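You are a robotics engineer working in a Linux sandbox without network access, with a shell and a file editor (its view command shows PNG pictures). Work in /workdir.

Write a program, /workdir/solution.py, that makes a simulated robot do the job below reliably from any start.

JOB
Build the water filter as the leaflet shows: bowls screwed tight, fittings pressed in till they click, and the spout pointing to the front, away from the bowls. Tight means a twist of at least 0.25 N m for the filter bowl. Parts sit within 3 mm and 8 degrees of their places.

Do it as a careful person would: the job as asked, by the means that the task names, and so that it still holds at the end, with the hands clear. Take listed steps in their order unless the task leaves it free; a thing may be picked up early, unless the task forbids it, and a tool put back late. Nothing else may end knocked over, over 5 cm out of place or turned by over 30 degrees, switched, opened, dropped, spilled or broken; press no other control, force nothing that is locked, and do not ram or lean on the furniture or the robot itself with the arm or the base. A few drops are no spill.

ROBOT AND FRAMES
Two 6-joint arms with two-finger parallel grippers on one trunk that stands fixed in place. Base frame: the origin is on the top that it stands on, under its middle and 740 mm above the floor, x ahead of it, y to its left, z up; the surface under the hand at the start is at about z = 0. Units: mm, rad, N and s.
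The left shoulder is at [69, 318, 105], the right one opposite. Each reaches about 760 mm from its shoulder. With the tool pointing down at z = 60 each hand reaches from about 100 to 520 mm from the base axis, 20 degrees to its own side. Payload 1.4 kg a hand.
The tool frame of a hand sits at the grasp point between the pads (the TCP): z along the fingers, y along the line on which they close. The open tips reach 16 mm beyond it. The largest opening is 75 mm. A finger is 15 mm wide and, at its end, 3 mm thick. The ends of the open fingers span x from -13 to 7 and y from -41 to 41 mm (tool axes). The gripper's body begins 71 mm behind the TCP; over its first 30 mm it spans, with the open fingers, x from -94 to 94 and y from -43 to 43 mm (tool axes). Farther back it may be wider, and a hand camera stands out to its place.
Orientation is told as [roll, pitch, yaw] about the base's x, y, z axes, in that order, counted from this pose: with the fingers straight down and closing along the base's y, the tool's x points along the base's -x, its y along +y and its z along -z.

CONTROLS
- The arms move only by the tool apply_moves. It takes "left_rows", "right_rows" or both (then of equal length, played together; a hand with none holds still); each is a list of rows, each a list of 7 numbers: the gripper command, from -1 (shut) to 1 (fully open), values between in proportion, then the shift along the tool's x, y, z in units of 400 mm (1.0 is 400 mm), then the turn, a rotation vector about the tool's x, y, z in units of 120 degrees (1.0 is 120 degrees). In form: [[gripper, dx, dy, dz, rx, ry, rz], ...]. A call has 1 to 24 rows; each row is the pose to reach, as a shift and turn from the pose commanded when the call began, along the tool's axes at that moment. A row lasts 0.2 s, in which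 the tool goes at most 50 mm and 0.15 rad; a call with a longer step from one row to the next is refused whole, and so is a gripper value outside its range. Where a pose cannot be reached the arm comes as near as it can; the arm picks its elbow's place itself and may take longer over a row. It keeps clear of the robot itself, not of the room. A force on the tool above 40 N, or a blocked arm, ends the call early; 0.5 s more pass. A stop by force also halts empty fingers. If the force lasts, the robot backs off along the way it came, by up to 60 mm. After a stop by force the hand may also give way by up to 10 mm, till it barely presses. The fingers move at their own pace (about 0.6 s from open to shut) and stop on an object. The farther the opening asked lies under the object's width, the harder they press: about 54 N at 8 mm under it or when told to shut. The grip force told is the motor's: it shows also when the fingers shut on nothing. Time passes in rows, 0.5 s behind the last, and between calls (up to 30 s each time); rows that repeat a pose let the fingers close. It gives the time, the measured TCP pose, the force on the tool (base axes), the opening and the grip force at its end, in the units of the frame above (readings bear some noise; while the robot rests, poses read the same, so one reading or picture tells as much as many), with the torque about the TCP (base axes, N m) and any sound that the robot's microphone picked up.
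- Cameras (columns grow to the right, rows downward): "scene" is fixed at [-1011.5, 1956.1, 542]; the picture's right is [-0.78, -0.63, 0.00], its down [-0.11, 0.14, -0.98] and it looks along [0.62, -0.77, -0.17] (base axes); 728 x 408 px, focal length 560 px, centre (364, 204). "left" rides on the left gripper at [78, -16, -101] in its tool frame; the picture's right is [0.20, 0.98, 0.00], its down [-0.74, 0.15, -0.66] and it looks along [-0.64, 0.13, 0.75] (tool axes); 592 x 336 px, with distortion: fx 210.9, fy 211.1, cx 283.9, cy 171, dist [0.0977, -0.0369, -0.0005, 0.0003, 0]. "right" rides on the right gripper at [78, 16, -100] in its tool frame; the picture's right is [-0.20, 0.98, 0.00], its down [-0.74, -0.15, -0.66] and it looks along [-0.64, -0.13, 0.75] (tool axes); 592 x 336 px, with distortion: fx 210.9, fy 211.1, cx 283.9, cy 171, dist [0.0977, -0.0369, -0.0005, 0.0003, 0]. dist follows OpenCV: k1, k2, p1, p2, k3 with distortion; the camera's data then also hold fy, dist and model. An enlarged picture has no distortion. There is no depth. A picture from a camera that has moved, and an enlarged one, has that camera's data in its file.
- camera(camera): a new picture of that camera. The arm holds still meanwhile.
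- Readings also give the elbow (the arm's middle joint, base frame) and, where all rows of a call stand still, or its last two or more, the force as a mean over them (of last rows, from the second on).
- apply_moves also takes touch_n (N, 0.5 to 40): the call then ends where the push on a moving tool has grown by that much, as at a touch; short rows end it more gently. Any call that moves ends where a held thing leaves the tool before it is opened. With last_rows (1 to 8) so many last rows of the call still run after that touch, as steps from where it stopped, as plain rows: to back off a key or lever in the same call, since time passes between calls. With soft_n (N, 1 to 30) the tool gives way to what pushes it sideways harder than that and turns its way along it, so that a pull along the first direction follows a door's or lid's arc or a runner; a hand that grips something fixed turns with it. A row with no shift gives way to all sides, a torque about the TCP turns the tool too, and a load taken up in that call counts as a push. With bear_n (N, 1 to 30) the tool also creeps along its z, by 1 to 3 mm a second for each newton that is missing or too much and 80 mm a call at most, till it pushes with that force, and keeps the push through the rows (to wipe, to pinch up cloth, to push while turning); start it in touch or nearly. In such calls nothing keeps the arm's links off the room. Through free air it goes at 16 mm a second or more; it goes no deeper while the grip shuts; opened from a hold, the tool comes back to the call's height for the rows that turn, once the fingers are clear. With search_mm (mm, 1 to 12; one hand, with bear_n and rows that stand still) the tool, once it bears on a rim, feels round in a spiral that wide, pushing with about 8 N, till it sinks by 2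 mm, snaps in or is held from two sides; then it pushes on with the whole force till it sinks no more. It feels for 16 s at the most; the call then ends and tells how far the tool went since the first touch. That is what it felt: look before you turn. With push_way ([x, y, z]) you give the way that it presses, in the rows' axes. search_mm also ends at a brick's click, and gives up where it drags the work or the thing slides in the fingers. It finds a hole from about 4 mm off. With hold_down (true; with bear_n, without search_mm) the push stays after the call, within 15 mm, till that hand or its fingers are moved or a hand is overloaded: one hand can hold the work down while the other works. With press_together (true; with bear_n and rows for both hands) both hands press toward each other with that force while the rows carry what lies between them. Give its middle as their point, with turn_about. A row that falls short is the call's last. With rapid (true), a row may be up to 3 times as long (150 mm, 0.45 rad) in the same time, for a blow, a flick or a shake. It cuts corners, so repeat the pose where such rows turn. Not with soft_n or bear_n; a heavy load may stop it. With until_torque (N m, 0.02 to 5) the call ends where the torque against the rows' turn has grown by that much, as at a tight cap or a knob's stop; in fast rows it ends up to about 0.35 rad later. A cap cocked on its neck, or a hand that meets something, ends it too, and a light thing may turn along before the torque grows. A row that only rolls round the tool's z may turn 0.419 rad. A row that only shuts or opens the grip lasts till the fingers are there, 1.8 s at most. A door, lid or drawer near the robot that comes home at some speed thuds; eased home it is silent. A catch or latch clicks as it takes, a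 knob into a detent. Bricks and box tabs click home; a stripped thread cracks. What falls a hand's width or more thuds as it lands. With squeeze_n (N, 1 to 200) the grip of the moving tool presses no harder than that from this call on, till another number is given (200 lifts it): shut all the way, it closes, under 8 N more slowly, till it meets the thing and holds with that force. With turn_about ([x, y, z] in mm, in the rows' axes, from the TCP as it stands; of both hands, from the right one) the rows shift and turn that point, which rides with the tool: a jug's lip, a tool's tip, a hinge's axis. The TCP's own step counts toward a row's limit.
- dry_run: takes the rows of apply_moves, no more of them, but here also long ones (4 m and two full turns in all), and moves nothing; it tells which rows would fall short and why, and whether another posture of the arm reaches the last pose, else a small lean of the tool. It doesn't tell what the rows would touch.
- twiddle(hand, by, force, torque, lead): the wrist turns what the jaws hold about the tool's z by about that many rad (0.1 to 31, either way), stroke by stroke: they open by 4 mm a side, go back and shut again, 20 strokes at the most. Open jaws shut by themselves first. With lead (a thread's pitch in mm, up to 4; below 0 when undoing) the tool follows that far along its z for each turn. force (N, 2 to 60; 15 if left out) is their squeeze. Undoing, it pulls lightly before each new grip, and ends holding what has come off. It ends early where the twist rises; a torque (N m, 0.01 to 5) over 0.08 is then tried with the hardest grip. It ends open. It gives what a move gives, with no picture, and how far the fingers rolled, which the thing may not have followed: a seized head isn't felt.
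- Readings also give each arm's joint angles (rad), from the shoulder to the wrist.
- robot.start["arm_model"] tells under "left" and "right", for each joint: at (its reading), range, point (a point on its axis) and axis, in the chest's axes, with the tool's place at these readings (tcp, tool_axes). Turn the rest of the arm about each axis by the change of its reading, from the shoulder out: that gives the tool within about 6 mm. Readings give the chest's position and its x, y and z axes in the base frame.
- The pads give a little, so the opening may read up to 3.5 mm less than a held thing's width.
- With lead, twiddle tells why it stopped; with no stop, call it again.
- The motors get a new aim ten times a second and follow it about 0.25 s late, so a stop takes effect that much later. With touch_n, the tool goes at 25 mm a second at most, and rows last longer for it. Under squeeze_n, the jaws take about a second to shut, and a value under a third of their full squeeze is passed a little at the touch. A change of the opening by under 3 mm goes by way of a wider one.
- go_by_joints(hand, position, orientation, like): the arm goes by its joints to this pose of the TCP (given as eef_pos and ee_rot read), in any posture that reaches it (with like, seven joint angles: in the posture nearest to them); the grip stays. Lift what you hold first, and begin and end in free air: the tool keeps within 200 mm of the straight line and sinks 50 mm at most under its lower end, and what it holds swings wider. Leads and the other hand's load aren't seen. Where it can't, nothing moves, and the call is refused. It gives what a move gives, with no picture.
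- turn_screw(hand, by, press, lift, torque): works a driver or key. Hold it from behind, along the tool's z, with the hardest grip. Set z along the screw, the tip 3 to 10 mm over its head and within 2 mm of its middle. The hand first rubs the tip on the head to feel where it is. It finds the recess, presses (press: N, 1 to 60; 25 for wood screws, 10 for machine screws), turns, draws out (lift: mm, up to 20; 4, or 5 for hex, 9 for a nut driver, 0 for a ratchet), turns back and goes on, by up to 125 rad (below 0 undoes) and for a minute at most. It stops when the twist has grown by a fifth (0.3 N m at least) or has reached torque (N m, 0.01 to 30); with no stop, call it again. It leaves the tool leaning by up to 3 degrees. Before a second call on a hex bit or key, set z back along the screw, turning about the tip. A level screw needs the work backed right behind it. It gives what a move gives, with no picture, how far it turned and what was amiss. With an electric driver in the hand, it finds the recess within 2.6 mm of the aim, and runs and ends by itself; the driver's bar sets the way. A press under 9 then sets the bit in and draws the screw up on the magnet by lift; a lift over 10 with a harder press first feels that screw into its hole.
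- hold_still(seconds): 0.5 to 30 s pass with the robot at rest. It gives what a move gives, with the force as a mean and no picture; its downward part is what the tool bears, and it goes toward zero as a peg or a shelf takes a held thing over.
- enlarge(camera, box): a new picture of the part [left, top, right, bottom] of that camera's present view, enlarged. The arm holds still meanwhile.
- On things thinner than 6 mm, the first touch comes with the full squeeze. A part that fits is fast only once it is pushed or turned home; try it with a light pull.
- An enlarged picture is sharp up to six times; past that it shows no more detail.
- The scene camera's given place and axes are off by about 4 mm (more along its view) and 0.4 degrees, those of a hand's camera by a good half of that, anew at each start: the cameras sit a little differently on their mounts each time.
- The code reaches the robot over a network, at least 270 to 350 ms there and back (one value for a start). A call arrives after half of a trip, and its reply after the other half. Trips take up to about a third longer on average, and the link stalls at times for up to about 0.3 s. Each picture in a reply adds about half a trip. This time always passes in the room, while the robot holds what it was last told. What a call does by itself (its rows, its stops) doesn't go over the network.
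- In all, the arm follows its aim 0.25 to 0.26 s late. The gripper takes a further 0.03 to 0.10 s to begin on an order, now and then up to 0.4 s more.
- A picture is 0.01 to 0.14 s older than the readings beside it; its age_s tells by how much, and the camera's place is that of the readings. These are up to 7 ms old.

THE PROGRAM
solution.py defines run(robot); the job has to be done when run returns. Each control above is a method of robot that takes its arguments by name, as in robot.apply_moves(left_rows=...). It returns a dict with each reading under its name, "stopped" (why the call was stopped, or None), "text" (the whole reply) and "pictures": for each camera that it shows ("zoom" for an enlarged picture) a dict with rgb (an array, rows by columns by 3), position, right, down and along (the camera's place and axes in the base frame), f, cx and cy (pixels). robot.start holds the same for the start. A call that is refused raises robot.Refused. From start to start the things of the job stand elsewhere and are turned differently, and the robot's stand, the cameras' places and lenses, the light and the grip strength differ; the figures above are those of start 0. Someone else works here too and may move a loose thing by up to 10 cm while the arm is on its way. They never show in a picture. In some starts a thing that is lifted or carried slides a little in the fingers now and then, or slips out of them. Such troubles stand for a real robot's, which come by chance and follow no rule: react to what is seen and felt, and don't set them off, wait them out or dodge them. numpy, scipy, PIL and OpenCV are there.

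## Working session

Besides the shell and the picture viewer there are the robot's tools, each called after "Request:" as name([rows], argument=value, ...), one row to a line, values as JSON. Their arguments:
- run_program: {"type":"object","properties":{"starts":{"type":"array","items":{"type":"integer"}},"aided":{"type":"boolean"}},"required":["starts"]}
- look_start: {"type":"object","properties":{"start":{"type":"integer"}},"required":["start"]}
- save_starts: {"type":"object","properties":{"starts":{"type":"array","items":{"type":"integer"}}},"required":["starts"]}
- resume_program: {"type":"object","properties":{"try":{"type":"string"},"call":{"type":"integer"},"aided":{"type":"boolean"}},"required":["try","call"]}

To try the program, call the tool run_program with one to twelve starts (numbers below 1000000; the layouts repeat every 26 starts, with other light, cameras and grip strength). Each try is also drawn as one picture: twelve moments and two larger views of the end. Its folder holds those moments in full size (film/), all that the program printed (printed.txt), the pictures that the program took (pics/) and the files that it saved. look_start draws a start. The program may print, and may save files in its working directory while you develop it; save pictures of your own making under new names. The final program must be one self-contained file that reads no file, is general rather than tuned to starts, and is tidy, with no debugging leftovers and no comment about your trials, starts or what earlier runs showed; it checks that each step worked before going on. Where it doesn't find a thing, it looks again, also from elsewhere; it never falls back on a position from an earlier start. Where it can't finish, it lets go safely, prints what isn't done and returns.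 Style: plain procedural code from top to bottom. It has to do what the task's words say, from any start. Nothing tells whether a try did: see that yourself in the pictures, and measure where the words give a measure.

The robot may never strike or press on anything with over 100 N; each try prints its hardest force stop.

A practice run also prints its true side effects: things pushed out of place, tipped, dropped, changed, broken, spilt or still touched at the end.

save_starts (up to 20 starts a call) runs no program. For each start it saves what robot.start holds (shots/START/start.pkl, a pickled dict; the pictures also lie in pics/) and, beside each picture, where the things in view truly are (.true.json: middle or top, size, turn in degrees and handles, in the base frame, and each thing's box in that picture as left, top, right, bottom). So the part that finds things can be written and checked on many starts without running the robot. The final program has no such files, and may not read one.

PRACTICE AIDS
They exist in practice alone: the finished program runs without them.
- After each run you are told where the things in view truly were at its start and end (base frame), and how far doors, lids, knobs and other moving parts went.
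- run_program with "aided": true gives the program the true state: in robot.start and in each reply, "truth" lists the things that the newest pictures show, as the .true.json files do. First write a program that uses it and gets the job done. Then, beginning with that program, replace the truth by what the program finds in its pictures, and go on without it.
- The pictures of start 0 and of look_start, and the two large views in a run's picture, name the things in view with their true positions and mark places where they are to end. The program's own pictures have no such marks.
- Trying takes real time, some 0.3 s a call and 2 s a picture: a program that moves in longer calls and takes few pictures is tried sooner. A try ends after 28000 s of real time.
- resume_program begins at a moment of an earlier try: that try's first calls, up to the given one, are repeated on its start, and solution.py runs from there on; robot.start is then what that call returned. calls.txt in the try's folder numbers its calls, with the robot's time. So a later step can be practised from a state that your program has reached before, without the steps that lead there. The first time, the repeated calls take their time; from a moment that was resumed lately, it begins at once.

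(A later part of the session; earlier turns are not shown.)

```bash
cd /workdir && cat src/h_find.py src/i_plan.py src/j_work.py src/z_run.py
```

```text
# ---------------------------------------------------------------- finding things
# The pictures are laid onto level planes. What really is at a plane's height comes out sharp there.

CELL = 2.0
LYING = about(1, np.pi / 2)
# The ways in which each kind can rest: its pose over the spot, and in how many headings to try it.
RESTS = {
    "knob": [(pose(), 1), (shift(0, 0, 33) @ DOWN, 1), (shift(-22, 0, 13) @ LYING, 24)],
    "nipple": [(pose(), 1), (shift(0, 0, 46) @ DOWN, 1), (shift(-23, 0, 11.5) @ LYING @ about(1, 4 * DEG), 24)],
    "ring": [(shift(0, 0, z), 1) for z in (20, 8, 0)],
    "cartridge": [(pose(), 1), (shift(-42, 0, 18) @ LYING, 36)],
    "bowl": [(pose(), 1), (shift(0, 0, 107) @ DOWN, 1), (shift(-53, 0, 27.3) @ LYING, 36)],
    "spout": [(shift(0, 0, 7), 24)] + [(shift(-65, 0, 15) @ about(1, 94.5 * DEG) @ about(2, a), 48) for a in (0, np.pi)],
}


def chart(views, low, high):
    """An area of the table, with the pictures that show it."""
    xs, ys = (np.arange(a, b, CELL) for a, b in zip(low, high))
    return {"views": [(view, view_camera(view)) for view in views], "planes": {},
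            "spots": np.stack(np.meshgrid(xs, ys, indexing="ij"), -1)}


def lay_out(area, points):
    """At a grid of points: the edges that the pictures agree on (as doubled angles), and their mean colour."""
    edges, colour, total = 0, 0, 0.03
    for view, camera in area["views"]:
        local = place(inv(camera), points).astype(np.float32)
        far, pixels = np.linalg.norm(local, axis=-1), to_pixels(view, local)
        weight = (cv2.erode(pick(view["open"], pixels), np.ones((3, 3))) * (local[..., 2] > 30)
                  * np.clip(300 / far, 0, 1) ** 2 * np.clip((camera[2, 3] - points[..., 2]) / far, 0, 1) ** 3)[..., None]
        tone = pick(view["tone"], pixels)
        dx, dy = cv2.Sobel(tone, -1, 0, 1) / 8, cv2.Sobel(tone, -1, 1, 0) / 8
        doubled = np.stack([(dx * dx - dy * dy).sum(2), 2 * (dx * dy).sum(2)], -1)
        edges = edges + weight * doubled / (np.linalg.norm(doubled, axis=-1, keepdims=True) + 0.06 ** 2)
        colour, total = colour + weight * pick(view["balanced"], pixels), total + weight
    return (edges / total).astype(np.float32), ((colour + 0.03) / total).astype(np.float32)


def level(area, height, what):
    """One layer of the plane at a height: a colour's map, or a component (0, 1) of the edges."""
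    height, planes = 6.5 * round(height / 6.5), area["planes"]
    if height not in planes:
        edges, colour = lay_out(area, np.insert(area["spots"], 2, height, axis=-1))
        planes[height] = {0: edges[..., 0].copy(), 1: edges[..., 1].copy(), "rgb": colour}
    if what not in planes[height]:
        planes[height][what] = colour_map(planes[height]["rgb"], what)
    return planes[height][what]


def gather(area, points, what, weights):
    """For each spot, the weighted mean of a layer at these points round it."""
    size = area["spots"].shape[:2]
    total = np.zeros(size, np.float32)
    for (x, y, z), weight in zip(points, weights):
        to, source = zip(*((slice(max(-k, 0), n - max(k, 0)), slice(max(k, 0), n + min(k, 0)))
                           for k, n in zip((round(x / CELL), round(y / CELL)), size)))
        total[to] += np.float32(weight / len(points)) * level(area, z, what)[source]
    return total


def thin_out(count, most):
    return np.unique(np.linspace(0, count - 1, most).astype(int))


def top_marks(shape):
    """Seen from above: points and directions of a shape's edges, and points on its surface."""
    points, directions = outline(shape, np.array([0.1, 0, 3000]), 4000)
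    keep = np.abs(directions[:, 2]) < 0.7
    keep = np.nonzero(keep)[0][thin_out(keep.sum(), 60)]
    axes = [np.arange(points[:, k].min(), points[:, k].max(), 1.5) for k in (0, 1)] + [np.arange(145, -1, -2.0)]
    grid = np.stack(np.meshgrid(*axes, indexing="ij"), -1)
    inside = np.any([is_inside(body, place(inv(at), grid)) for body, at in shape], 0)
    i, j = np.nonzero(ndimage.binary_erosion(inside.any(2), np.ones((2, 2))))
    surface = grid[i, j, inside[i, j].argmax(1)]
    return points[keep], directions[keep], surface[thin_out(len(surface), 24)]


def candidates(area, kind, colour, floor=0.0):
    """The best matches for a part, in every way that it can rest: (score, pose), best first."""
    found = []
    for rest, headings in RESTS[kind]:
        rest = shift(0, 0, floor) @ rest
        points, directions, surface = top_marks(moved(rest, SHAPES[kind]))
        lengthwise = np.abs(directions[:, 0]) > np.abs(directions[:, 1])
        best, best_turn = 0, 0
        for turn in np.arange(headings) * 2 * np.pi / headings:
            score = gather(area, place(about(2, turn), surface), colour, np.ones(len(surface)))
            for group in (lengthwise, ~lengthwise):
                turned = place(about(2, turn), points[group])
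                doubled = 2 * (np.arctan2(directions[group, 1], directions[group, 0]) + turn)
                agreement = gather(area, turned, 0, -np.cos(doubled)) + gather(area, turned, 1, -np.sin(doubled))
                score *= np.sqrt(np.maximum(agreement, 0))
            best, best_turn = np.maximum(best, score), np.where(score > best, turn, best_turn)
        for i, j in zip(*np.nonzero((best == ndimage.maximum_filter(best, 11)) & (best > 0.08))):
            found.append((best[i, j], shift(*area["spots"][i, j], 0) @ about(2, best_turn[i, j]) @ rest))
    return sorted(found, key=lambda match: -match[0])


def middle_of(kind, frame):
    return place(frame, np.mean([HULLS[kind][0][0], HULLS[kind][-1][1]], 0))


def fit_part(views, kind, frame, doubt, search=3.0, hiders=()):
    """As fit, with the doubt along and about the room's axes, round the part's middle."""
    middle = pose(place=middle_of(kind, frame))
    result = fit(views, moved(inv(middle) @ frame, SHAPES[kind]), middle, doubt, search, hiders)
    return dict(result, pose=result["pose"] @ inv(middle) @ frame)


def best_views(area, point, count=5):
    worth = []
    for view, camera in area["views"]:
        local = place(inv(camera), point + 15 * np.vstack([np.eye(3), -np.eye(3)]))
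        worth.append(pick(view["open"], to_pixels(view, local)).mean() * view["f"] / np.linalg.norm(local[0]))
    return [area["views"][k][0] for k in np.argsort(worth)[::-1][:count] if worth[k] > 0.3 * max(worth)]


def is_free(kind, frame, others, slack):
    """Whether a part at this pose would leave the other things their room."""
    balls = part_balls(kind, frame)
    return all((distances(balls[:, :3], obstacle) - balls[:, 3]).min() > -slack for obstacle in others)


def solid_things(skip=None):
    """The base and what is on it, the loose parts, and the robot's feet."""
    out = feet_obstacles() + base_obstacles()
    for part in WORLD["loose"]:
        if part is not skip:
            middle = middle_of(part["kind"], part["pose"])
            out += part_rods(part["kind"], part["pose"])
            out += [rod(middle - [0, 0, 30], middle + [0, 0, 10], 34)] * (part["kind"] == "ring")
    return out


def best_match(area, kind, colour, matches, others):
    """Of the matches that stand free, the one whose outline fits best: (worth, pose)."""
    best = (0.0, None)
    free = (match for match in matches if is_free(kind, match[1], others, 5))
    for score, frame in itertools.islice(free, 8):
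        if score > 1.3 * best[0]:
            result = fit_part(best_views(area, middle_of(kind, frame)), kind, frame, (4, 4, 2, 0.02, 0.02, 0.15))
            worth = score * result["score"] * (1 if frame[2, 2] > 0.9 else 0.9)
            best = max(best, (worth, result["pose"]), key=lambda match: match[0])
    return best


def find_racks(area):
    """Wooden boards and the pegs that stand in them, as blocks."""
    blocks = []
    for colour, heights, top, least in (("wood", (13,), 18, 500), ("yellow", (26, 59), 96, 8), ("purple", (33, 85), 117, 8)):
        mask = np.min([level(area, height, colour) for height in heights], 0) > 0.5
        count, labels = cv2.connectedComponents(ndimage.binary_opening(mask, np.ones((3, 3))).astype(np.uint8))
        for spots in (area["spots"][labels == k] for k in range(1, count)):
            if len(spots) >= least:
                (x, y), size, angle = cv2.minAreaRect(spots.astype(np.float32))
                half = (max(size[0] / 2, 9), max(size[1] / 2, 9), top)
                blocks.append(block(shift(x, y, 0) @ about(2, angle * DEG), half))
    return blocks


def ring_stand(area, ring):
    """A ring waits on a bar across a board. The bar's edges show through it and tell its direction."""
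    grid = np.stack(np.meshgrid(np.arange(-14, 15, 1.5), np.arange(-14, 15, 1.5), 4, indexing="ij"), -1)[:, :, 0]
    doubled = lay_out(area, grid + ring[:3, 3])[0].mean((0, 1))
    frame = shift(*ring[:2, 3], 0) @ about(2, np.arctan2(-doubled[1], -doubled[0]) / 2)
    return [block(frame, (34, 8, 21)), block(frame, (34, 45, 9))] if ring[2, 3] > 13 else []


def find_leaflets(area):
    """The leaflets lean back on their stands: their print comes out sharp on the right sloping plane."""
    slope, width, feet = about(1, 30 * DEG), 430, np.arange(450, 640, 8)
    up, across = np.meshgrid(np.arange(10, 170, 3.0), np.arange(-750, 750, 3.0), indexing="ij")
    sheet = place(slope, np.stack([0 * up, across, up], -1))
    sharp = np.array([(lay_out(area, sheet + [x, 0, 0])[0] ** 2).sum(-1).mean(0) for x in feet])
    sharp = ndimage.uniform_filter1d(sharp, width // 3, axis=1, mode="constant")
    blocks, least = [], 0.3 * sharp.max()
    while sharp.max() > least:
        i, j = np.unravel_index(sharp.argmax(), sharp.shape)
        blocks.append(block(shift(feet[i], across[0, j], 0) @ slope @ shift(60, 0, 155), (62, width / 2 + 5, 165)))
        sharp[:, np.abs(across[0] - across[0, j]) < width + 40] = 0
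    return blocks


def take_stock(views):
    """Enters the fixtures and every part that the pictures show."""
    area = chart(views, (-40, -340), (660, 700))
    matches = {}
    for _, kind, colour, _ in sorted(STEPS, key=lambda step: ("bowl", "cartridge", "ring", "knob", "nipple", "spout").index(step[1])):
        if (kind, colour) not in matches:
            matches[kind, colour] = candidates(area, kind, colour)
        worth, frame = best_match(area, kind, colour, matches[kind, colour], solid_things())
        if worth > 0.06:
            WORLD["loose"].append({"kind": kind, "colour": colour, "pose": frame, "worth": worth})
    WORLD["fixtures"] = [fixture for fixture in find_racks(area) + find_leaflets(area) if fixture[1][2] < 20
                         or all(is_free(part["kind"], part["pose"], [fixture], 8) for part in WORLD["loose"])]


# ---------------------------------------------------------------- choosing grasps
# The fingers close square to a part's axis. A grasp is a grip, a lean about the closing line and a
# spin about the part's axis.

# Height of the pinch on the axis, the pinch's x and z in the tool's frame, and how good that grip is.
GRIPS = {"knob": [(23, 0, 5, 1), (24, 1, 9, 0.8)],
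         "nipple": [(34, 0, 7, 1), (33, 1, 10.5, 0.8)],
         "ring": [(2.2, 2, 11, 1), (2.2, 2, 13.5, 0.6)],
         "cartridge": [(66, -1, 0, 1), (72, 0, 4, 0.8), (45, 0, 3, 0.7)],
         "bowl": [(76, -1, 0, 1), (90, -1, 0, 0.8), (55, 0, 0, 0.7)],
         "spout": [(98, -1, 2, 1), (80, 0, 6, 0.8), (75, 1, 10, 0.7)]}
WIDTH = {"knob": 26, "nipple": 16, "ring": 55, "cartridge": 36, "bowl": 54, "spout": 12}
BEST_LEAN = {"knob": 20, "nipple": 20, "ring": 20, "cartridge": 20, "bowl": 35, "spout": 20}
# How far over its seat a part hangs clear.
RISE = {"knob": 20, "nipple": 20, "ring": 46, "cartridge": 28, "bowl": 106, "spout": 20}
# How far over its seat a part meets the opening.
ENTRY = {"knob": 12, "nipple": 12, "ring": 18, "cartridge": 19.8, "bowl": 13.5, "spout": 12}
LEANS = np.arange(-175, 181, 7.5) * DEG
SPINS = np.arange(0, 360, 10) * DEG
BACK_OFF = 65
GAP = 17


def grasps(kind):
    """Tool poses in the part's frame, by grip, lean and spin."""
    return np.array([about(2, SPINS) @ (shift(0, 0, height) @ about(1, -LEANS) @ DOWN @ shift(-x, 0, -z))[:, None]
                     for height, x, z, _ in GRIPS[kind]])


def rate(hand, kind, tools, rise, obstacles):
    """How well (0 to 1) the open hand can come to each tool pose, and rise from it."""
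    flat = tools.reshape(-1, 4, 4)
    worth = np.zeros(len(flat))
    down = np.nonzero(flat[:, 2, 2] < -0.2)[0]
    path = ([flat[down] @ shift(0, 0, -BACK_OFF * share) for share in (0, 0.25, 0.6, 1)]
            + [shift(0, 0, rise * share) @ flat[down] for share in (0.5, 1)])
    q = joints_for(hand, np.array(path))
    room = joint_room(hand, q).min(0)
    good = np.nonzero((room > 0.04) & (np.abs(q - q[0]).max((0, 2)) < 0.9))[0]
    least = np.full(len(good), 16.0)
    for waypoint in q:
        if len(good):
            least = np.minimum(least, clearance(hand, waypoint[good], WIDTH[kind] + GAP, obstacles, limit=16))
            good, least = good[least > 2], least[least > 2]
    worth[down[good]] = np.sqrt(np.clip(room[good] / 0.3, 0, 1) * (least - 2) / 14)
    return worth.reshape(tools.shape[:-2])


def station_obstacles(part, frame):
    """What the hand has to avoid while it takes or leaves a part at a pose."""
    return thing_obstacles(part, 7) + feet_obstacles() + part_rods(part["kind"], frame, 5)


def station_worth(hand, part, frame, rise):
    return rate(hand, part["kind"], frame @ grasps(part["kind"]), rise, station_obstacles(part, frame))


def join(kind, at_start, at_end, end_upright):
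    """The worth of each grasp for a move from one station to another."""
    at_end = at_end if kind == "spout" else at_end.max(2, keepdims=True)
    lean = np.exp(-0.5 * ((LEANS / DEG - BEST_LEAN[kind]) / 45) ** 2) if end_upright else np.ones(len(LEANS))
    return at_start * at_end * lean[:, None] * np.array([grip[3] for grip in GRIPS[kind]])[:, None, None]


def direct_plan(part, start, at_seat):
    """The best hand and grasp that take a part from a pose to its seat: (worth, hand, start pose, grasp)."""
    kind, best = part["kind"], (0.0, None, start, None)
    both_ways = kind == "cartridge" and abs(start[2, 2]) < 0.5
    for frame in [start] + [start @ shift(0, 0, 85) @ DOWN] * bool(both_ways):
        for hand in (hand for hand in SIDE if at_seat[hand].any()):
            worth = join(kind, station_worth(hand, part, frame, 25), at_seat[hand], True)
            if worth.max() > best[0]:
                best = (worth.max(), hand, frame, grasps(kind)[np.unravel_index(worth.argmax(), worth.shape)])
    return best


# ---------------------------------------------------------------- taking a part

def extent(kind, frame, margin=0):
    """Points all round a part."""
    balls = part_balls(kind, frame)
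    return (balls[:, None, :3] + (balls[:, None, 3:] + margin) * np.vstack([np.eye(3), -np.eye(3)])).reshape(-1, 3)


def look_at_part(hand, part, search):
    """Measures a loose part's pose from close by."""
    kind = part["kind"]
    view = take_view(hand, extent(kind, part["pose"], 2 * search))
    frame = part["pose"]
    for reach in (search, 1.5):
        result = fit_part([view], kind, frame, (5, 5, 2, 0.02, 0.02, 0.1), reach, solid_things(part))
        frame = result["pose"]
    if result["score"] < 0.35:
        raise Trouble(f"the {kind} isn't where it was seen")
    part["pose"] = frame


def pick_up(hand, part, grasp):
    arm, kind = ARMS[hand], part["kind"]
    travel(hand, reachable(hand, part["pose"] @ grasp @ shift(0, 0, -BACK_OFF)), WIDTH[kind] + GAP)
    look_at_part(hand, part, 5)
    glide(hand, part["pose"] @ grasp @ shift(0, 0, -32))
    look_at_part(hand, part, 2)
    goal = part["pose"] @ grasp
    glide(hand, goal, 8)
    settle(hand, goal, -14 * goal[:3, 2], 1.8)
    in_hand = inv(tool_now(hand)) @ part["pose"]
    set_opening(hand, 0)
    if abs(arm["width"] - WIDTH[kind] + 1) > 4:
        raise Trouble(f"the fingers missed the {kind}")
    WORLD["loose"] = [other for other in WORLD["loose"] if other is not part]
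    arm["held"] = dict(part, in_hand=in_hand)
    glide(hand, shift(0, 0, 30) @ tool_now(hand), 8)


# ---------------------------------------------------------------- fitting a part

def measure_load(hand, view):
    """Measures how the held part sits in the fingers."""
    held = ARMS[hand]["held"]
    tool = view_camera(view) @ inv(camera_mount(hand))
    for reach in (3, 1.2):
        result = fit([view], moved(held["in_hand"], SHAPES[held["kind"]]), tool, (2, 1, 2, 0.015, 0.06, 0.015), reach)
        held["in_hand"] = inv(tool) @ result["pose"] @ held["in_hand"]
    return result["score"]


def assembly():
    return BASE + [piece for part in WORLD["fitted"] for piece in moved(part["seat"], SHAPES[part["kind"]])]


def measure_seat(hand, views, seat):
    """Where a seat is, as this arm sees it in its present posture."""
    held = ARMS[hand]["held"]
    hiders = [] if held is None else part_rods(held["kind"], tool_now(hand) @ held["in_hand"])
    frame = WORLD["base"] @ seat
    for reach in (4, 1.5):
        result = fit(views, moved(inv(seat), assembly()), frame, (4, 4, 3, 0.01, 0.01, 0.02), reach, hiders)
        frame = result["pose"]
    if result["score"] < 0.35:
        raise Trouble("the base isn't where it was seen")
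    return frame


def tool_for(hand, frame):
    """The tool pose that puts the held part at a pose; a round part keeps its spin."""
    in_hand, free_spin = ARMS[hand]["held"]["in_hand"], ARMS[hand]["held"]["kind"] != "spout"
    now = inv(frame) @ tool_now(hand) @ in_hand
    spin = np.arctan2(now[1, 0] - now[0, 1], now[0, 0] + now[1, 1]) if free_spin else 0
    return frame @ about(2, spin) @ inv(in_hand)


def push(hand, goal, point, force, torque=0.0, **options):
    """Aims at a tool pose while pressing down at a point, and twisting clockwise."""
    q = reachable(hand, goal)
    follow(hand, [q], jacobian(hand, q, point).T @ [0, 0, -force, 0, 0, -1000 * torque], learn=0, **options)


def load_pose(hand):
    return tool_now(hand) @ ARMS[hand]["held"]["in_hand"]


def bring_over(hand, seat):
    """Carries the held part to above its seat."""
    held = ARMS[hand]["held"]
    kind, target = held["kind"], WORLD["base"] @ seat
    tools = target @ about(2, np.zeros(1) if kind == "spout" else SPINS) @ inv(held["in_hand"])
    worth = rate(hand, kind, tools, RISE[kind], station_obstacles(held, target))
    if not worth.any():
        raise Trouble(f"the {kind} can't be fitted as it is held")
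    best = (worth * ndimage.uniform_filter1d(worth, 3, mode="wrap")).argmax()
    travel(hand, reachable(hand, shift(0, 0, RISE[kind] + 5) @ tools[best]))


def look_at_work(hand, seat):
    """Measures the held part and its seat in the same pictures. Gives the seat's pose."""
    kind = ARMS[hand]["held"]["kind"]
    near = np.vstack([extent(kind, load_pose(hand)), extent(kind, WORLD["base"] @ seat)])
    views = [take_view(hand), take_view(hand, near)]
    measure_load(hand, views[1])
    return measure_seat(hand, views, seat)


def height_over(hand, frame):
    return (inv(frame) @ load_pose(hand))[2, 3]


def enter(hand, mouth):
    """Lines the held part up over an opening and dips it in, with the shoulder alone: the other joints then
    stay where they are. Tells whether it went in."""
    held = ARMS[hand]["held"]
    q = reachable(hand, tool_for(hand, mouth))
    down = np.eye(6)[1] / -jacobian(hand, q, mouth[:3, 3])[2, 1]
    settle(hand, tool_at(hand, q - 5 * down), (0, 0, 8), (0.9, 0.9, 2.5), held["in_hand"][:3, 3])
    path = joints_now(hand) + np.outer(np.linspace(0, height_over(hand, mouth) + 8, 7)[1:], down)
    for extra in (0, 900, 1800):
        follow(hand, path[-1:] if extra else path, extra * unit(down), learn=0)
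        if height_over(hand, mouth) < -4:
            return True
    return False


def let_go(hand):
    arm = ARMS[hand]
    kind = arm["held"]["kind"]
    set_opening(hand, WIDTH[kind] + GAP)
    arm["held"] = None
    glide(hand, tool_now(hand) @ shift(0, 0, -BACK_OFF))
def begin(robot):
    """Takes stock of the arms and raises both from the table."""
    WORLD.update(robot=robot, base=None, fitted=[], loose=[], sightings=[], heard="",
                 fixtures=[block(shift(300, 100, 0), (400, 700, 145)), block(shift(700, 100, 0), (130, 700, 300))])
    for hand in SIDE:
        ARMS[hand] = {"error": np.zeros(len(ERROR_SPREAD)), "play": np.zeros(6), "way": np.zeros(6),
                      "sag": np.zeros(6), "grip": 1.0, "held": None, "lost": True,
                      "lens": robot.start["pictures"][hand]}
    take_readings(robot.start)
    for hand, arm in ARMS.items():
        arm["order"] = arm["read"].copy()
        arm["mount"] = inv(tool_now(hand)) @ camera_pose(arm["lens"])
    for hand in SIDE:
        tool, heading = tool_now(hand), about(2, ARMS[hand]["read"][0])
        lean = heading @ about(1, -28 * DEG) @ inv(heading)
        glide(hand, pose((lean @ tool)[:3, :3], tool[:3, 3] + [0, 0, 95]), 25)
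        renew_order(hand)
```

```bash
cd /workdir && cat dev/trace.py dev/m1.py dev/common.py D.py tr.sh build.sh; cat runs/020_start1/printed.txt | head -50; head -20 runs/020_start1/calls.txt; tail -5 runs/020_start1/calls.txt
```

```text
import pickle,time,json,glob,os,sys,functools,traceback
np.set_printoptions(precision=1,suppress=True,linewidth=170)
_T=open('trace.txt','w');_N=[0];_LAST={}
def log(*a):
    print(*a,file=_T,flush=True)
def six(f): return (to_six(f)/[1,1,1,DEG,DEG,DEG]).round(1).tolist()
def slim(v): return {k:x for k,x in v.items() if k not in('tone','open','colours','balanced')}
class Proxy:
    def __init__(s,r): s.r=r;s.start=r.start;s.Refused=r.Refused
    def __getattr__(s,name):
        def call(**k):
            out=getattr(s.r,name)(**k);_N[0]+=1;_LAST.update(out)
            h=[x for x in SIDE if x+'_rows' in k or k.get('hand')==x]
            if h:
                h=h[0];extra=[l for l in out['text'].splitlines() if not l.startswith(('left','right','chest','time'))]
                log(f"  #{_N[0]} t={out['time']:.0f} {name[:5]} {h[0]} n={len(k.get(h+'_rows',[]))} p={out[h+'_eef_pos']} F={out[h+'_force']} M={out[h+'_moment']} w={out[h+'_width']} g={out[h+'_gripper_force']}",*extra)
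            else: log(f"  #{_N[0]} {name} {k}")
            return out
        return call
def checkpoint(tag=''):
    w={k:v for k,v in WORLD.items() if k not in('robot','sightings','views')}
    w['sightings']=[(slim(v),a,b) for v,a,b in WORLD['sightings']]
    pickle.dump(dict(world=w,arms=ARMS,n=_N[0]),open(f'state_{_N[0]}.pkl','wb'));log('CHECKPOINT',_N[0],tag)
def restore(path,robot):
    d=pickle.load(open(path,'rb'));ARMS.update(d['arms']);WORLD.update(d['world'],robot=robot);_N[0]=d['n']
    for a in ARMS.values():
        if 'sag' not in a: a.update(sag=np.zeros(6),way=np.zeros(6))
def overlay(view,shape,frame,img=None,scale=1,colour=(255,255,0)):
    cam=view_camera(view)
    img=cv2.resize(view['rgb'],None,fx=scale,fy=scale,interpolation=cv2.INTER_CUBIC) if img is None else img
    p,_=outline(shape,place(inv(frame),cam[:3,3]),view['f'])
    loc=place(inv(cam)@frame,p)
    for u,v in (to_pixels(view,loc[loc[:,2]>10])+0.5)*scale-0.5:
        if abs(u)<5000 and abs(v)<5000: cv2.circle(img,(int(u*16),int(v*16)),8,colour,-1,cv2.LINE_AA,4)
    return img
_fit=fit;_FITS={};_QUIET=[True]
def fit(views,shape,guess,*a,**k):
    r=_fit(views,shape,guess,*a,**k)
    if not _QUIET[0]:
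        log(f"    fit {len(views)}v {len(shape)}b s={r['score']:.2f} n={r['count']} d={six(inv(guess)@r['pose'])}")
        for v in views:
            if 'n' in v:
                _FITS.setdefault(v['n'],{})[len(shape)]=(shape,r['pose']);img=None
                for c,(sh,fr) in zip([(255,255,0),(0,255,255),(0,255,0),(255,0,255)],_FITS[v['n']].values()): img=overlay(v,sh,fr,img,colour=c)
                cv2.imwrite(f"o{v['n']}.jpg",img[...,::-1])
    return r
_take_view=take_view
def take_view(*a,**k):
    v=_take_view(*a,**k);v['n']=_N[0]
    if not _QUIET[0]: pickle.dump(dict(view=slim(v),arms={h:{k:x for k,x in a.items() if k!='lens'} for h,a in ARMS.items()},world={k:x for k,x in WORLD.items() if k not in('robot','sightings','views')}),open(f'v{_N[0]}.pkl','wb'))
    return v
def traced(f):
    @functools.wraps(f)
    def g(*a,**k):
        log(f.__name__,*[x if isinstance(x,(str,int,float)) else x.get('kind') for x in a if isinstance(x,(str,int,float,dict))])
        return f(*a,**k)
    return g
for _n in 'enter look_at_work pick_up look_at_part bring_over let_go travel settle push measure_load measure_seat'.split():
    if _n in globals(): globals()[_n]=traced(globals()[_n])

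_follow=follow;_LAGS=[]
def follow(hand,path,*a,**k):
    q0=ARMS[hand]['read'].copy();_follow(hand,path,*a,**k);arm=ARMS[hand]
    if k.get('learn',True):
        _LAGS.append((hand,arm['read'].copy(),arm['way'].copy(),arm['order']-arm['read'],arm['read']-q0,np.array(_LAST[hand+'_joint angles']),arm['held'] is not None));pickle.dump(_LAGS,open('lags.pkl','wb'))
        log('    miss',(tool_at(hand,path[-1])-tool_now(hand))[:3,3],'sag',(arm['sag']/DEG).round(2).tolist())
def run(robot):
    robot=Proxy(robot)
    restore('/workdir/runs/019_start1/state_324.pkl',robot)
    _QUIET[0]=False
    take_readings(robot.start)
    def rel(): return six(inv(S)@load_pose(hand))
    hand='left';name,kind,colour,seat=STEPS[9];arm=ARMS[hand]
    S=look_at_work(hand,seat);held=arm['held']
    g=inv(held['in_hand']);B=load_pose(hand);z=(inv(S)@B)[2,3]
    spin0=np.arctan2((inv(S)@B)[1,0],(inv(S)@B)[0,0])
    spins=spin0+np.arange(-180,180,10)*DEG
    w=rate(hand,kind,S@shift(0,0,4)@about(2,spins)@g,0,station_obstacles(held,S))
    log(w.round(2).tolist())
    ok=w>0.3;i=j=18
    while ok[i-1]: i-=1
    while ok[j+1]: j+=1
    lo,hi=spins[i],spins[j];log('range',(lo-spin0)/DEG,(hi-spin0)/DEG)
    a=spin0;total=0
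    def torque():
        q=joints_now(hand);J=jacobian(hand,q,place(S,[0,0,0]))
        t=STIFFNESS*(arm['order']-arm['read']-arm['sag']-arm['way']*friction(hand,q))
        W=np.linalg.solve(J.T,t);r=tool_now(hand)[:3,3]-S[:3,3]
        return 'lagW %s Tz %.2f | read %.2f'%(W[:3],-W[5]/1000,arm['moment'][2]+np.cross(r,arm['force'])[2]/1000),-W[5]/1000
    for stroke in range(14):
        while a-0.1>=lo:
            path=reachable(hand,S@shift(0,0,z)@about(2,a-np.linspace(0,0.15,4)[1:])@g);a-=0.15;total+=0.15
            follow(hand,path,jacobian(hand,path[-1],S[:3,3]).T@[0,0,-3,0,0,0],learn=0)
            n=inv(S)@load_pose(hand);z=n[2,3];txt,T=torque()
            log('S %.2f'%total,rel()[:3],'behind %.1f'%((np.arctan2(n[1,0],n[0,0])-a+np.pi)%(2*np.pi)/DEG-180),txt,WORLD['heard'])
            if T>0.45:
                look_at_work(hand,seat);log(rel());checkpoint();return
        set_opening(hand,73)
        path=reachable(hand,S@shift(0,0,z)@about(2,np.linspace(a,hi,12)[1:])@g);a=hi
        follow(hand,path);log('back',rel())
        set_opening(hand,0)
        S=look_at_work(hand,seat);g=inv(held['in_hand']);z=(inv(S)@load_pose(hand))[2,3];log('seen',rel());checkpoint()
import pickle,time,json,glob,os,sys
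np.set_printoptions(precision=1,suppress=True,linewidth=170)
def slim(v): return {k:x for k,x in v.items() if k not in('tone','open','colours','balanced')}
def truth_of(start):
    T={}
    for f in glob.glob(f'/workdir/shots/{start%26}/pics/*.true.json'):
        j=json.load(open(f))['things']
        for t in j: T[(t['name'],tuple(t.get('centre',t.get('top',[0]))))]=t
    return list(T.values())
def load_survey(path,robot=None):
    d=pickle.load(open(path,'rb'))
    ARMS.update(d['arms'])
    WORLD.update(robot=robot,base=d['base'],fitted=[],loose=[],heard='',sightings=d['sightings'],
                 fixtures=[block(shift(300, 100, 0), (400, 700, 145)), block(shift(700, 100, 0), (130, 700, 300))])
    return [prepare(v) for v in d['views']]
def true_to_mine(start):
    b=[t for t in truth_of(start) if t['name']=='filter base'][0]
    return WORLD['base']@inv(shift(*b['centre'][:2],0)@about(2,b['yaw']*DEG))
def overlay(view,shape,frame,img=None,scale=1,colour=(255,255,0)):
    cam=view_camera(view)
    img=cv2.resize(view['rgb'],None,fx=scale,fy=scale,interpolation=cv2.INTER_CUBIC) if img is None else img
    p,_=outline(shape,place(inv(frame),cam[:3,3]),view['f'])
    loc=place(inv(cam)@frame,p)
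    for u,v in (to_pixels(view,loc[loc[:,2]>10])+0.5)*scale-0.5:
        if abs(u)<5000 and abs(v)<5000: cv2.circle(img,(int(u*16),int(v*16)),8,colour,-1,cv2.LINE_AA,4)
    return img
def save_grid(name,imgs,cols):
    h=max(i.shape[0] for i in imgs);w=max(i.shape[1] for i in imgs)
    out=np.zeros((h*((len(imgs)+cols-1)//cols),w*cols,3),np.uint8)
    for k,i in enumerate(imgs): out[k//cols*h:k//cols*h+i.shape[0],k%cols*w:k%cols*w+i.shape[1]]=i
    cv2.imwrite(name,out[...,::-1])
def draw_world(area=None,views=None,z=20):
    area=area or chart(views,(-40,-340),(660,700))
    level(area,z,0);img=np.clip(area['planes'][6.5*round(z/6.5)]['rgb']*140,0,255).astype(np.uint8)[::-1,::-1].copy()
    img=cv2.resize(img,None,fx=1.7,fy=1.7);x1,y1=area['spots'][-1,-1]
    for frame,half,rnd,_ in WORLD['fixtures']+solid_things():
        if rnd: P=np.array([(half[0]*np.cos(a),half[0]*np.sin(a),s*half[2]) for a in np.arange(16)*np.pi/8 for s in(-1,1)])
        else: P=np.array(list(itertools.product(*[(-h,h) for h in half])))
        P=place(frame,P);px=np.c_[(y1-P[:,1]),(x1-P[:,0])]*1.7/CELL
        cv2.polylines(img,[cv2.convexHull(px.astype(np.int32))],True,(255,255,0) if rnd else (255,0,255),1)
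    return img
def raw_edges(shape,eye,steps):
    P=[];Dd=[]
    for (body,at),st in zip(shape,steps):
        p,d=lathe_edges(body,place(inv(at),eye),st);P.append(place(at,p));Dd.append(d@at[:3,:3].T)
    return np.vstack(P),np.vstack(Dd)
def refine_shape(make,par,free,items,doubt,rounds=4,spread0=1.5):
    """items: [view, pose]"""
    for rnd in range(rounds):
        shape=make(**par);H=np.eye(len(free))*0.3;g=np.zeros(len(free));sc=[]
        for it in items:
            v=it[0];r=fit([v],shape,it[1],doubt,1.5);it[1]=r['pose'];sc.append(r['score'])
            if r['score']<0.3: continue
            cam=view_camera(v);F=inv(cam)@it[1];eye=inv(F)[:3,3]
            steps=[max(1.0,4*np.linalg.norm(place(inv(at),eye))/v['f']) for _,at in shape]
            p,d=raw_edges(shape,eye,steps)
            rays=p[:,None]+unit(eye-p)[:,None]*np.r_[0.7,1.5:15:1.5,15:120:5][:,None];k=pick(v['open'],to_pixels(v,place(F,p)))>.99
            for body,at in shape: k&=~is_inside(body,place(inv(at),rays)).any(1)
            px=to_pixels(v,place(F,p[k]));n=unit(to_pixels(v,place(F,p[k]+.1*d[k]))-px+1e-9)[:,::-1]*[1,-1]
            s=v['f']/np.linalg.norm(place(F,p[k]),axis=1).mean();sp=max(1,(spread0 if rnd<2 else .5)*s*.5)
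            off,dis=find_edges(v,px,n,sp)
            pulls=np.stack([((to_pixels(v,place(F,p[k]+.01*e))-px)*n).sum(1) for e in np.eye(3)],1)/.01
            A=np.c_[pulls,np.cross(p[k],pulls)];B=[]
            for name in free:
                p2=raw_edges(make(**dict(par,**{name:par[name]+1e-5})),eye,steps)[0]
                B.append(((p2[k]-p[k])*pulls).sum(1)/1e-5 if len(p2)==len(p) else 0*off)
            B=np.array(B).T;w=dis/(1+4*(off/sp)**2)/sp**2
            AA=A.T@(A*w[:,None])+np.diag(1/np.square(doubt));AB=A.T@(B*w[:,None])
            H+=B.T@(B*w[:,None])-AB.T@inv(AA)@AB;g+=B.T@(w*off)-AB.T@inv(AA)@(A.T@(w*off))
        for name,x in zip(free,np.linalg.solve(H,g)): par[name]+=1.3*x
        print('%.3f'%np.mean(sc),{k:round(float(par[k]),2) for k in free})
    print('  sd',np.sqrt(np.diag(inv(H))).round(2).tolist())
    return par
def six(f): return (to_six(f)/[1,1,1,DEG,DEG,DEG]).round(1).tolist()
def load_view(run,n):
    d=pickle.load(open(glob.glob(f'/workdir/runs/{run}*/v{n}.pkl')[0],'rb'))
    for h in SIDE: ARMS.setdefault(h,{}).update(d['arms'][h])
    WORLD.update(d['world'])
    return prepare(d['view'])
def pinned(run,nz,nw,seat,kind,held=True):
    w=load_view(run,nw) if nw else None;v=load_view(run,nz)
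    f=WORLD['base']@seat;hid=part_rods(kind,f)
    for s in (4,2,1.2,1): r=fit([v]+([w] if w else []),moved(inv(seat),BASE),f,(8,8,8,.03,.03,.03),s,hid);f=r['pose']
    return v,f
import glob as _g
for _f in sorted(_g.glob('/workdir/src/*.py'))+['/workdir/dev/common.py']:
    exec(compile(open(_f).read(),_f,'exec'))
#!/bin/bash
# tr.sh run [from-pattern]
f=$(ls -d runs/$1*/trace.txt|head -1)
grep -v "^    miss\|enlarge\|camera\|^travel\|^measure_\|^look_at\|^settle" $f | cut -c1-200 | sed -e 's/ M=\[[^]]*\]//' -e 's/apply //' -e 's/ g=[0-9.-]*//' -e 's/ t=[0-9]*//' -e 's/, /,/g'
#!/bin/bash
cd /workdir; cat src/*.py "$@" > solution.py; python3 -c "import solution"
1 1.9 s apply_moves
2 3.0 s go_by_joints
3 5.0 s apply_moves
4 6.0 s go_by_joints
5 9.7 s apply_moves
6 12.6 s apply_moves
7 12.9 s camera
8 13.5 s enlarge
9 17.4 s apply_moves
10 17.8 s camera
11 18.3 s enlarge
12 19.9 s apply_moves
13 25.5 s apply_moves
14 28.6 s apply_moves
15 31.6 s apply_moves
16 31.9 s camera
17 32.5 s enlarge
18 36.5 s apply_moves
19 36.9 s camera
20 37.4 s enlarge
327 619.3 s apply_moves
328 621.1 s apply_moves
329 623.0 s apply_moves
330 623.3 s camera
331 623.9 s enlarge
```

```bash
cd /workdir && cat runs/020_start1/trace.txt | cut -c1-260; tail -30 runs/019_start1/trace.txt | cut -c1-260; sed -n 315,331p runs/020_start1/calls.txt; ls runs/020_start1 runs/020_start1/pics | head -60
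```

```text
look_at_work left
  #325 camera {'camera': 'left'}
  #326 enlarge {'camera': 'left', 'box': [135, 0, 528, 223]}
measure_load left None
    fit 1v 2b s=0.18 n=339 d=[-1.8, -0.5, 3.8, 0.1, 4.5, -0.1]
    fit 1v 2b s=0.18 n=340 d=[-1.0, 0.2, 0.8, 0.2, 0.7, -0.2]
measure_seat left
    fit 2v 16b s=0.37 n=402 d=[-4.8, -3.8, 2.0, -0.9, 0.4, 0.6]
    fit 2v 16b s=0.36 n=403 d=[-0.3, -0.5, 0.2, -0.2, 0.1, 0.0]
[0.0, 0.0, 0.0, 0.0, 0.0, 0.0, 0.0, 0.0, 0.0, 0.0, 0.0, 0.0, 0.0, 0.0, 0.69, 0.88, 0.88, 0.88, 0.88, 0.88, 0.88, 0.88, 0.88, 0.87, 0.86, 0.85, 0.57, 0.0, 0.0, 0.0, 0.0, 0.0, 0.0, 0.0, 0.0, 0.0]
range -40.0 79.99999999999999
  #327 t=619 apply l n=6 p=[476.5, 177.8, 195.9] F=[-3.0, -4.3, -2.1] M=[-0.37, -0.36, 0.07] w=52.4 g=53.2
S 0.15 [25.2, 19.4, 78.8] behind -2.4 lagW [-6.1  4.1 -3. ] Tz -0.21 | read -0.04 
  #328 t=621 apply l n=5 p=[473.6, 180.2, 197.4] F=[-1.3, -3.9, -3.0] M=[-0.35, -0.25, 0.08] w=52.4 g=52.7
S 0.30 [21.6, 13.6, 80.0] behind -2.1 lagW [-5.9  4.1 -1.3] Tz -0.22 | read 0.02 
  #329 t=623 apply l n=5 p=[470.7, 180.1, 198.3] F=[-4.0, -3.9, -3.3] M=[-0.32, -0.22, 0.09] w=52.4 g=52.5
S 0.45 [21.4, 9.7, 80.8] behind -2.2 lagW [1.1 4.6 2.6] Tz 0.50 | read 0.01 
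look_at_work left
  #330 camera {'camera': 'left'}
  #331 enlarge {'camera': 'left', 'box': [110, 0, 497, 220]}
measure_load left None
    fit 1v 2b s=0.18 n=342 d=[-0.0, -0.1, 2.5, 0.5, -0.7, -0.5]
    fit 1v 2b s=0.20 n=340 d=[-0.9, -0.5, 1.1, -0.3, 1.4, 0.3]
measure_seat left
    fit 2v 16b s=0.65 n=632 d=[-1.7, -0.4, -1.5, -0.1, 0.1, 0.2]
    fit 2v 16b s=0.65 n=634 d=[-0.4, -0.2, 0.1, 0.0, -0.1, 0.0]
[23.8, 9.5, 78.7, 0.1, -2.8, 49.8]
CHECKPOINT 331 
    fit 2v 16b s=0.67 n=1316 d=[0.1, 0.3, 0.3, 0.1, -0.1, 0.1]
    fit 2v 16b s=0.67 n=1319 d=[0.0, -0.0, -0.0, 0.0, -0.0, 0.0]
at [-0.3, -1.1, 21.5, -0.1, 0.0, 79.7]
CHECKPOINT 317 
enter left
settle left
  #318 t=607 apply l n=7 p=[463.2, 185.7, 135.1] F=[1.7, 0.8, 1.8] M=[0.01, 0.09, -0.07] w=52.4 g=53.3
    miss [ 0.1  0.4 -1.1] sag [0.01, -0.08, -0.64, -0.23, -0.14, -0.01]
  #319 t=610 apply l n=8 p=[464.4, 186.4, 124.3] F=[-4.9, 1.6, 0.3] M=[-0.11, -0.15, 0.07] w=52.4 g=53.9
entered True [-0.3, 0.0, 8.8, -0.1, 0.7, 80.1]
push left 2
  #320 t=611 apply l n=3 p=[464.5, 188.7, 124.4] F=[5.0, -1.9, 5.3] M=[0.19, 0.53, 0.03] w=52.4 g=53.5
at [-0.1, 0.5, 8.9, 0.2, -0.2, 80.1]
push left 4
  #321 t=613 apply l n=3 p=[464.3, 188.7, 123.3] F=[-2.1, -0.9, 8.1] M=[0.27, 0.37, 0.1] w=52.4 g=53.7
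at [-0.3, -0.0, 7.8, 0.0, 0.1, 80.0]
push left 6
  #322 t=614 apply l n=3 p=[464.0, 188.8, 123.7] F=[3.3, -1.7, 7.7] M=[0.28, 0.11, 0.02] w=52.4 g=53.7
at [-0.5, -0.2, 8.2, 0.0, 0.0, 80.2]
look_at_work left
  #323 camera {'camera': 'left'}
  #324 enlarge {'camera': 'left', 'box': [94, 0, 488, 224]}
measure_load left None
    fit 1v 2b s=0.56 n=329 d=[-0.0, 0.0, 0.1, 0.2, 0.4, -0.1]
    fit 1v 2b s=0.56 n=329 d=[0.0, 0.0, -0.0, 0.0, 0.0, -0.0]
measure_seat left
    fit 2v 16b s=0.66 n=1326 d=[0.3, -1.0, -0.8, -0.3, -0.1, 0.1]
    fit 2v 16b s=0.66 n=1322 d=[0.0, 0.0, -0.0, 0.0, -0.0, -0.0]
at [-0.9, 0.6, 9.4, 0.0, 0.1, 80.2]
CHECKPOINT 324 
315 603.9 s apply_moves
316 604.2 s camera
317 604.8 s enlarge
318 607.9 s apply_moves
319 610.3 s apply_moves
320 611.8 s apply_moves
321 613.2 s apply_moves
322 614.6 s apply_moves
323 615.0 s camera
324 615.5 s enlarge
325 616.0 s camera
326 616.5 s enlarge
327 619.3 s apply_moves
328 621.1 s apply_moves
329 623.0 s apply_moves
330 623.3 s camera
331 623.9 s enlarge
runs/020_start1:
calls.txt
film
film.png
o325.jpg
o326.jpg
o330.jpg
o331.jpg
pics
printed.txt
solution.py
state_331.pkl
trace.txt
v325.pkl
v326.pkl
v330.pkl
v331.pkl

runs/020_start1/pics:
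379_zoom.json
379_zoom.png
380_left.json
380_left.png
381_zoom.json
381_zoom.png
385_left.json
385_left.png
386_zoom.json
386_zoom.png
```

```bash
cd /workdir && python3 -c "
import cv2,numpy as np
a=[cv2.imread(p) for p in ['runs/019_start1/o323.jpg','runs/020_start1/o325.jpg','runs/019_start1/o324.jpg','runs/020_start1/o326.jpg']]
a=[cv2.resize(i,(592,336)) for i in a]
cv2.imwrite('tmp/cmp.png',np.vstack([np.hstack(a[:2]),np.hstack(a[2:])]))
"; diff <(cut -d' ' -f1,2,4 runs/019_start1/calls.txt) <(cut -d' ' -f1,2,4 runs/020_start1/calls.txt) | head -20; python3 -c "
import pickle,numpy as np
for r,n in (('019',324),('020',325),('020',326)):
    d=pickle.load(open(f'/workdir/runs/{r}_start1/v{n}.pkl','rb'))
    print(d['arms']['left']['read'],d['view']['position'])
"
```

```text
307,324c307,331
< 307 585.3 apply_moves
< 308 586.8 apply_moves
< 309 589.6 apply_moves
< 310 593.7 apply_moves
< 311 594.1 camera
< 312 594.6 enlarge
< 313 597.4 apply_moves
< 314 599.9 apply_moves
< 315 603.4 apply_moves
< 316 603.7 camera
< 317 604.2 enlarge
< 318 607.3 apply_moves
< 319 609.8 apply_moves
< 320 611.2 apply_moves
< 321 612.7 apply_moves
< 322 614.1 apply_moves
< 323 614.5 camera
< 324 615.0 enlarge
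---
[-0.23028682  0.19541663  1.67958009  0.6916287  -0.18316776 -0.33544575] [354.4 244.  162.2]
[-0.24269553  0.14428832  1.65115985  0.48856229 -0.25086897 -0.31385612] [390.2 223.6 185. ]
[-0.24269553  0.14428832  1.65115985  0.48856229 -0.25086897 -0.31385612] [390.2 223.6 184.9]
```

View /workdir/tmp/cmp.png

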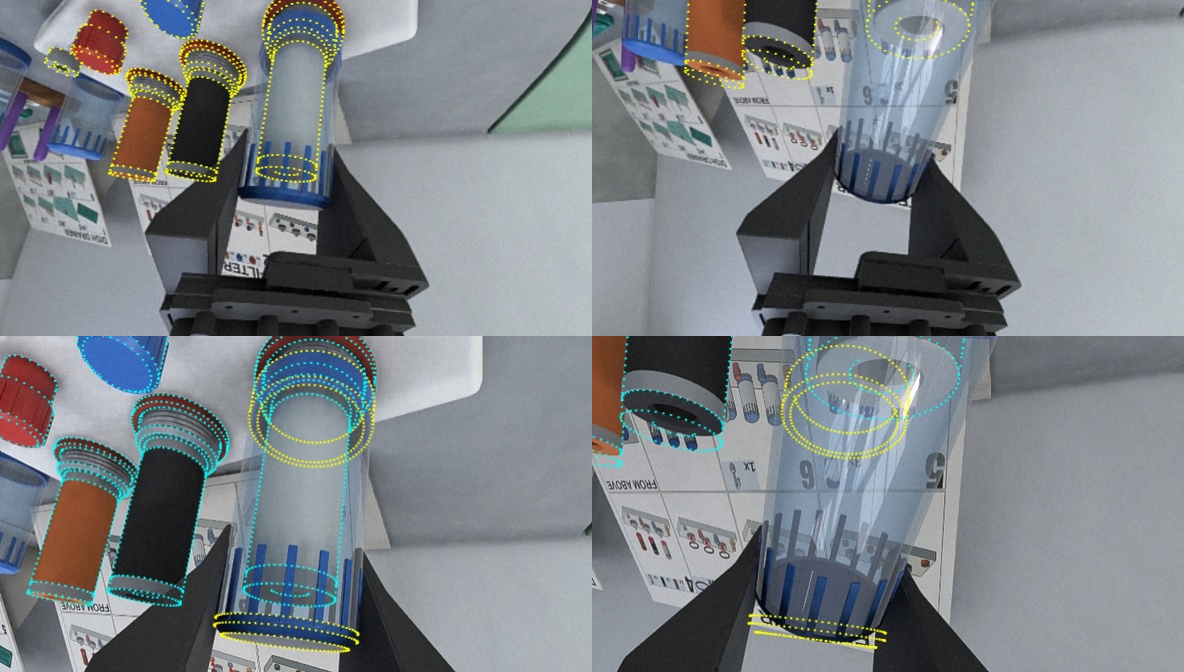

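```bash
cd /workdir && paste <(sed -n 296,324p runs/019_start1/calls.txt) <(sed -n 296,324p runs/020_start1/calls.txt); grep -n "#29[89]\|#30[0-9]\|#31[0-5]" runs/019_start1/trace.txt | cut -c1-200; ls runs/020_start1/film
```

```text
296 562.2 s apply_moves	296 562.2 s apply_moves
297 564.1 s apply_moves	297 564.1 s apply_moves
298 566.7 s apply_moves	298 566.7 s apply_moves
299 570.6 s apply_moves	299 570.6 s apply_moves
300 573.7 s apply_moves	300 573.7 s apply_moves
301 574.0 s enlarge	301 574.0 s enlarge
302 576.1 s apply_moves	302 576.1 s apply_moves
303 576.5 s enlarge	303 576.5 s enlarge
304 579.1 s apply_moves	304 579.1 s apply_moves
305 581.4 s apply_moves	305 581.4 s apply_moves
306 583.2 s apply_moves	306 583.2 s apply_moves
307 585.3 s apply_moves	307 585.8 s apply_moves
308 586.8 s apply_moves	308 587.3 s apply_moves
309 589.6 s apply_moves	309 590.1 s apply_moves
310 593.7 s apply_moves	310 594.2 s apply_moves
311 594.1 s camera	311 594.6 s camera
312 594.6 s enlarge	312 595.1 s enlarge
313 597.4 s apply_moves	313 597.9 s apply_moves
314 599.9 s apply_moves	314 600.4 s apply_moves
315 603.4 s apply_moves	315 603.9 s apply_moves
316 603.7 s camera	316 604.2 s camera
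317 604.2 s enlarge	317 604.8 s enlarge
318 607.3 s apply_moves	318 607.9 s apply_moves
319 609.8 s apply_moves	319 610.3 s apply_moves
320 611.2 s apply_moves	320 611.8 s apply_moves
321 612.7 s apply_moves	321 613.2 s apply_moves
322 614.1 s apply_moves	322 614.6 s apply_moves
323 614.5 s camera	323 615.0 s camera
324 615.0 s enlarge	324 615.5 s enlarge
24:  #298 t=567 apply l n=9 p=[458.3, 28.7, 179.2] F=[0.2, 1.1, -2.8] M=[-0.01, -0.07, 0.01] w=52.9 g=0.0
30:  #299 t=571 apply l n=10 p=[334.3, -196.9, 333.1] F=[3.2, -4.2, 1.7] M=[0.09, 0.04, -0.05] w=71.0 g=0.0
31:  #300 t=574 apply l n=11 p=[276.1, -173.7, 138.0] F=[1.1, -1.3, 2.1] M=[-0.06, -0.08, -0.03] w=71.0 g=0.1
34:  #301 enlarge {'camera': 'left', 'box': [139, 0, 446, 174]}
37:  #302 t=576 apply l n=5 p=[293.6, -179.5, 109.2] F=[-1.4, -0.5, 1.7] M=[0.05, -0.03, 0.04] w=71.0 g=0.1
40:  #303 enlarge {'camera': 'left', 'box': [116, 0, 463, 197]}
43:  #304 t=579 apply l n=7 p=[307.8, -190.5, 81.6] F=[-2.6, 8.2, -2.1] M=[0.06, -0.01, 0.03] w=71.0 g=0.1
46:  #305 t=581 apply l n=7 p=[310.0, -189.7, 84.5] F=[-3.6, 7.6, -2.3] M=[0.02, 0.0, 0.03] w=71.0 g=0.1
48:  #306 t=583 apply l n=4 p=[310.0, -190.1, 84.5] F=[-3.1, 7.0, 0.5] M=[0.05, 0.02, 0.08] w=52.4 g=54.0
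49:  #307 t=585 apply l n=6 p=[308.7, -187.3, 111.0] F=[-4.3, 9.5, -4.0] M=[-0.09, -0.03, 0.07] w=52.4 g=53.8
54:  #308 t=587 apply l n=2 p=[309.9, -189.3, 132.2] F=[-3.1, 8.1, -2.8] M=[-0.05, -0.06, 0.03] w=52.4 g=53.2
55:  #309 t=590 apply l n=10 p=[374.7, -160.3, 381.4] F=[2.8, -7.0, 4.2] M=[0.05, 0.05, 0.08] w=52.4 g=53.9
56:  #310 t=594 apply l n=16 p=[467.1, 190.1, 225.4] F=[5.8, -2.4, 2.7] M=[-0.03, -0.06, 0.04] w=52.4 g=54.0
59:  #311 camera {'camera': 'left'}
60:  #312 enlarge {'camera': 'left', 'box': [97, 0, 491, 224]}
71:  #313 t=597 apply l n=7 p=[461.8, 187.2, 217.9] F=[5.5, 1.0, 2.7] M=[0.0, 0.05, -0.08] w=52.4 g=53.5
73:  #314 t=600 apply l n=8 p=[464.5, 186.8, 207.9] F=[-2.3, 0.2, -0.4] M=[-0.03, 0.05, -0.03] w=52.4 g=53.4
75:  #315 t=603 apply l n=13 p=[462.6, 186.3, 137.0] F=[5.7, 0.2, 0.9] M=[-0.01, 0.09, -0.02] w=52.4 g=54.0
00_549s.png
01_549s.png
02_579s.png
03_579s.png
04_579s.png
05_579s.png
06_610s.png
07_610s.png
08_610s.png
09_610s.png
10_624s.png
11_624s.png
```

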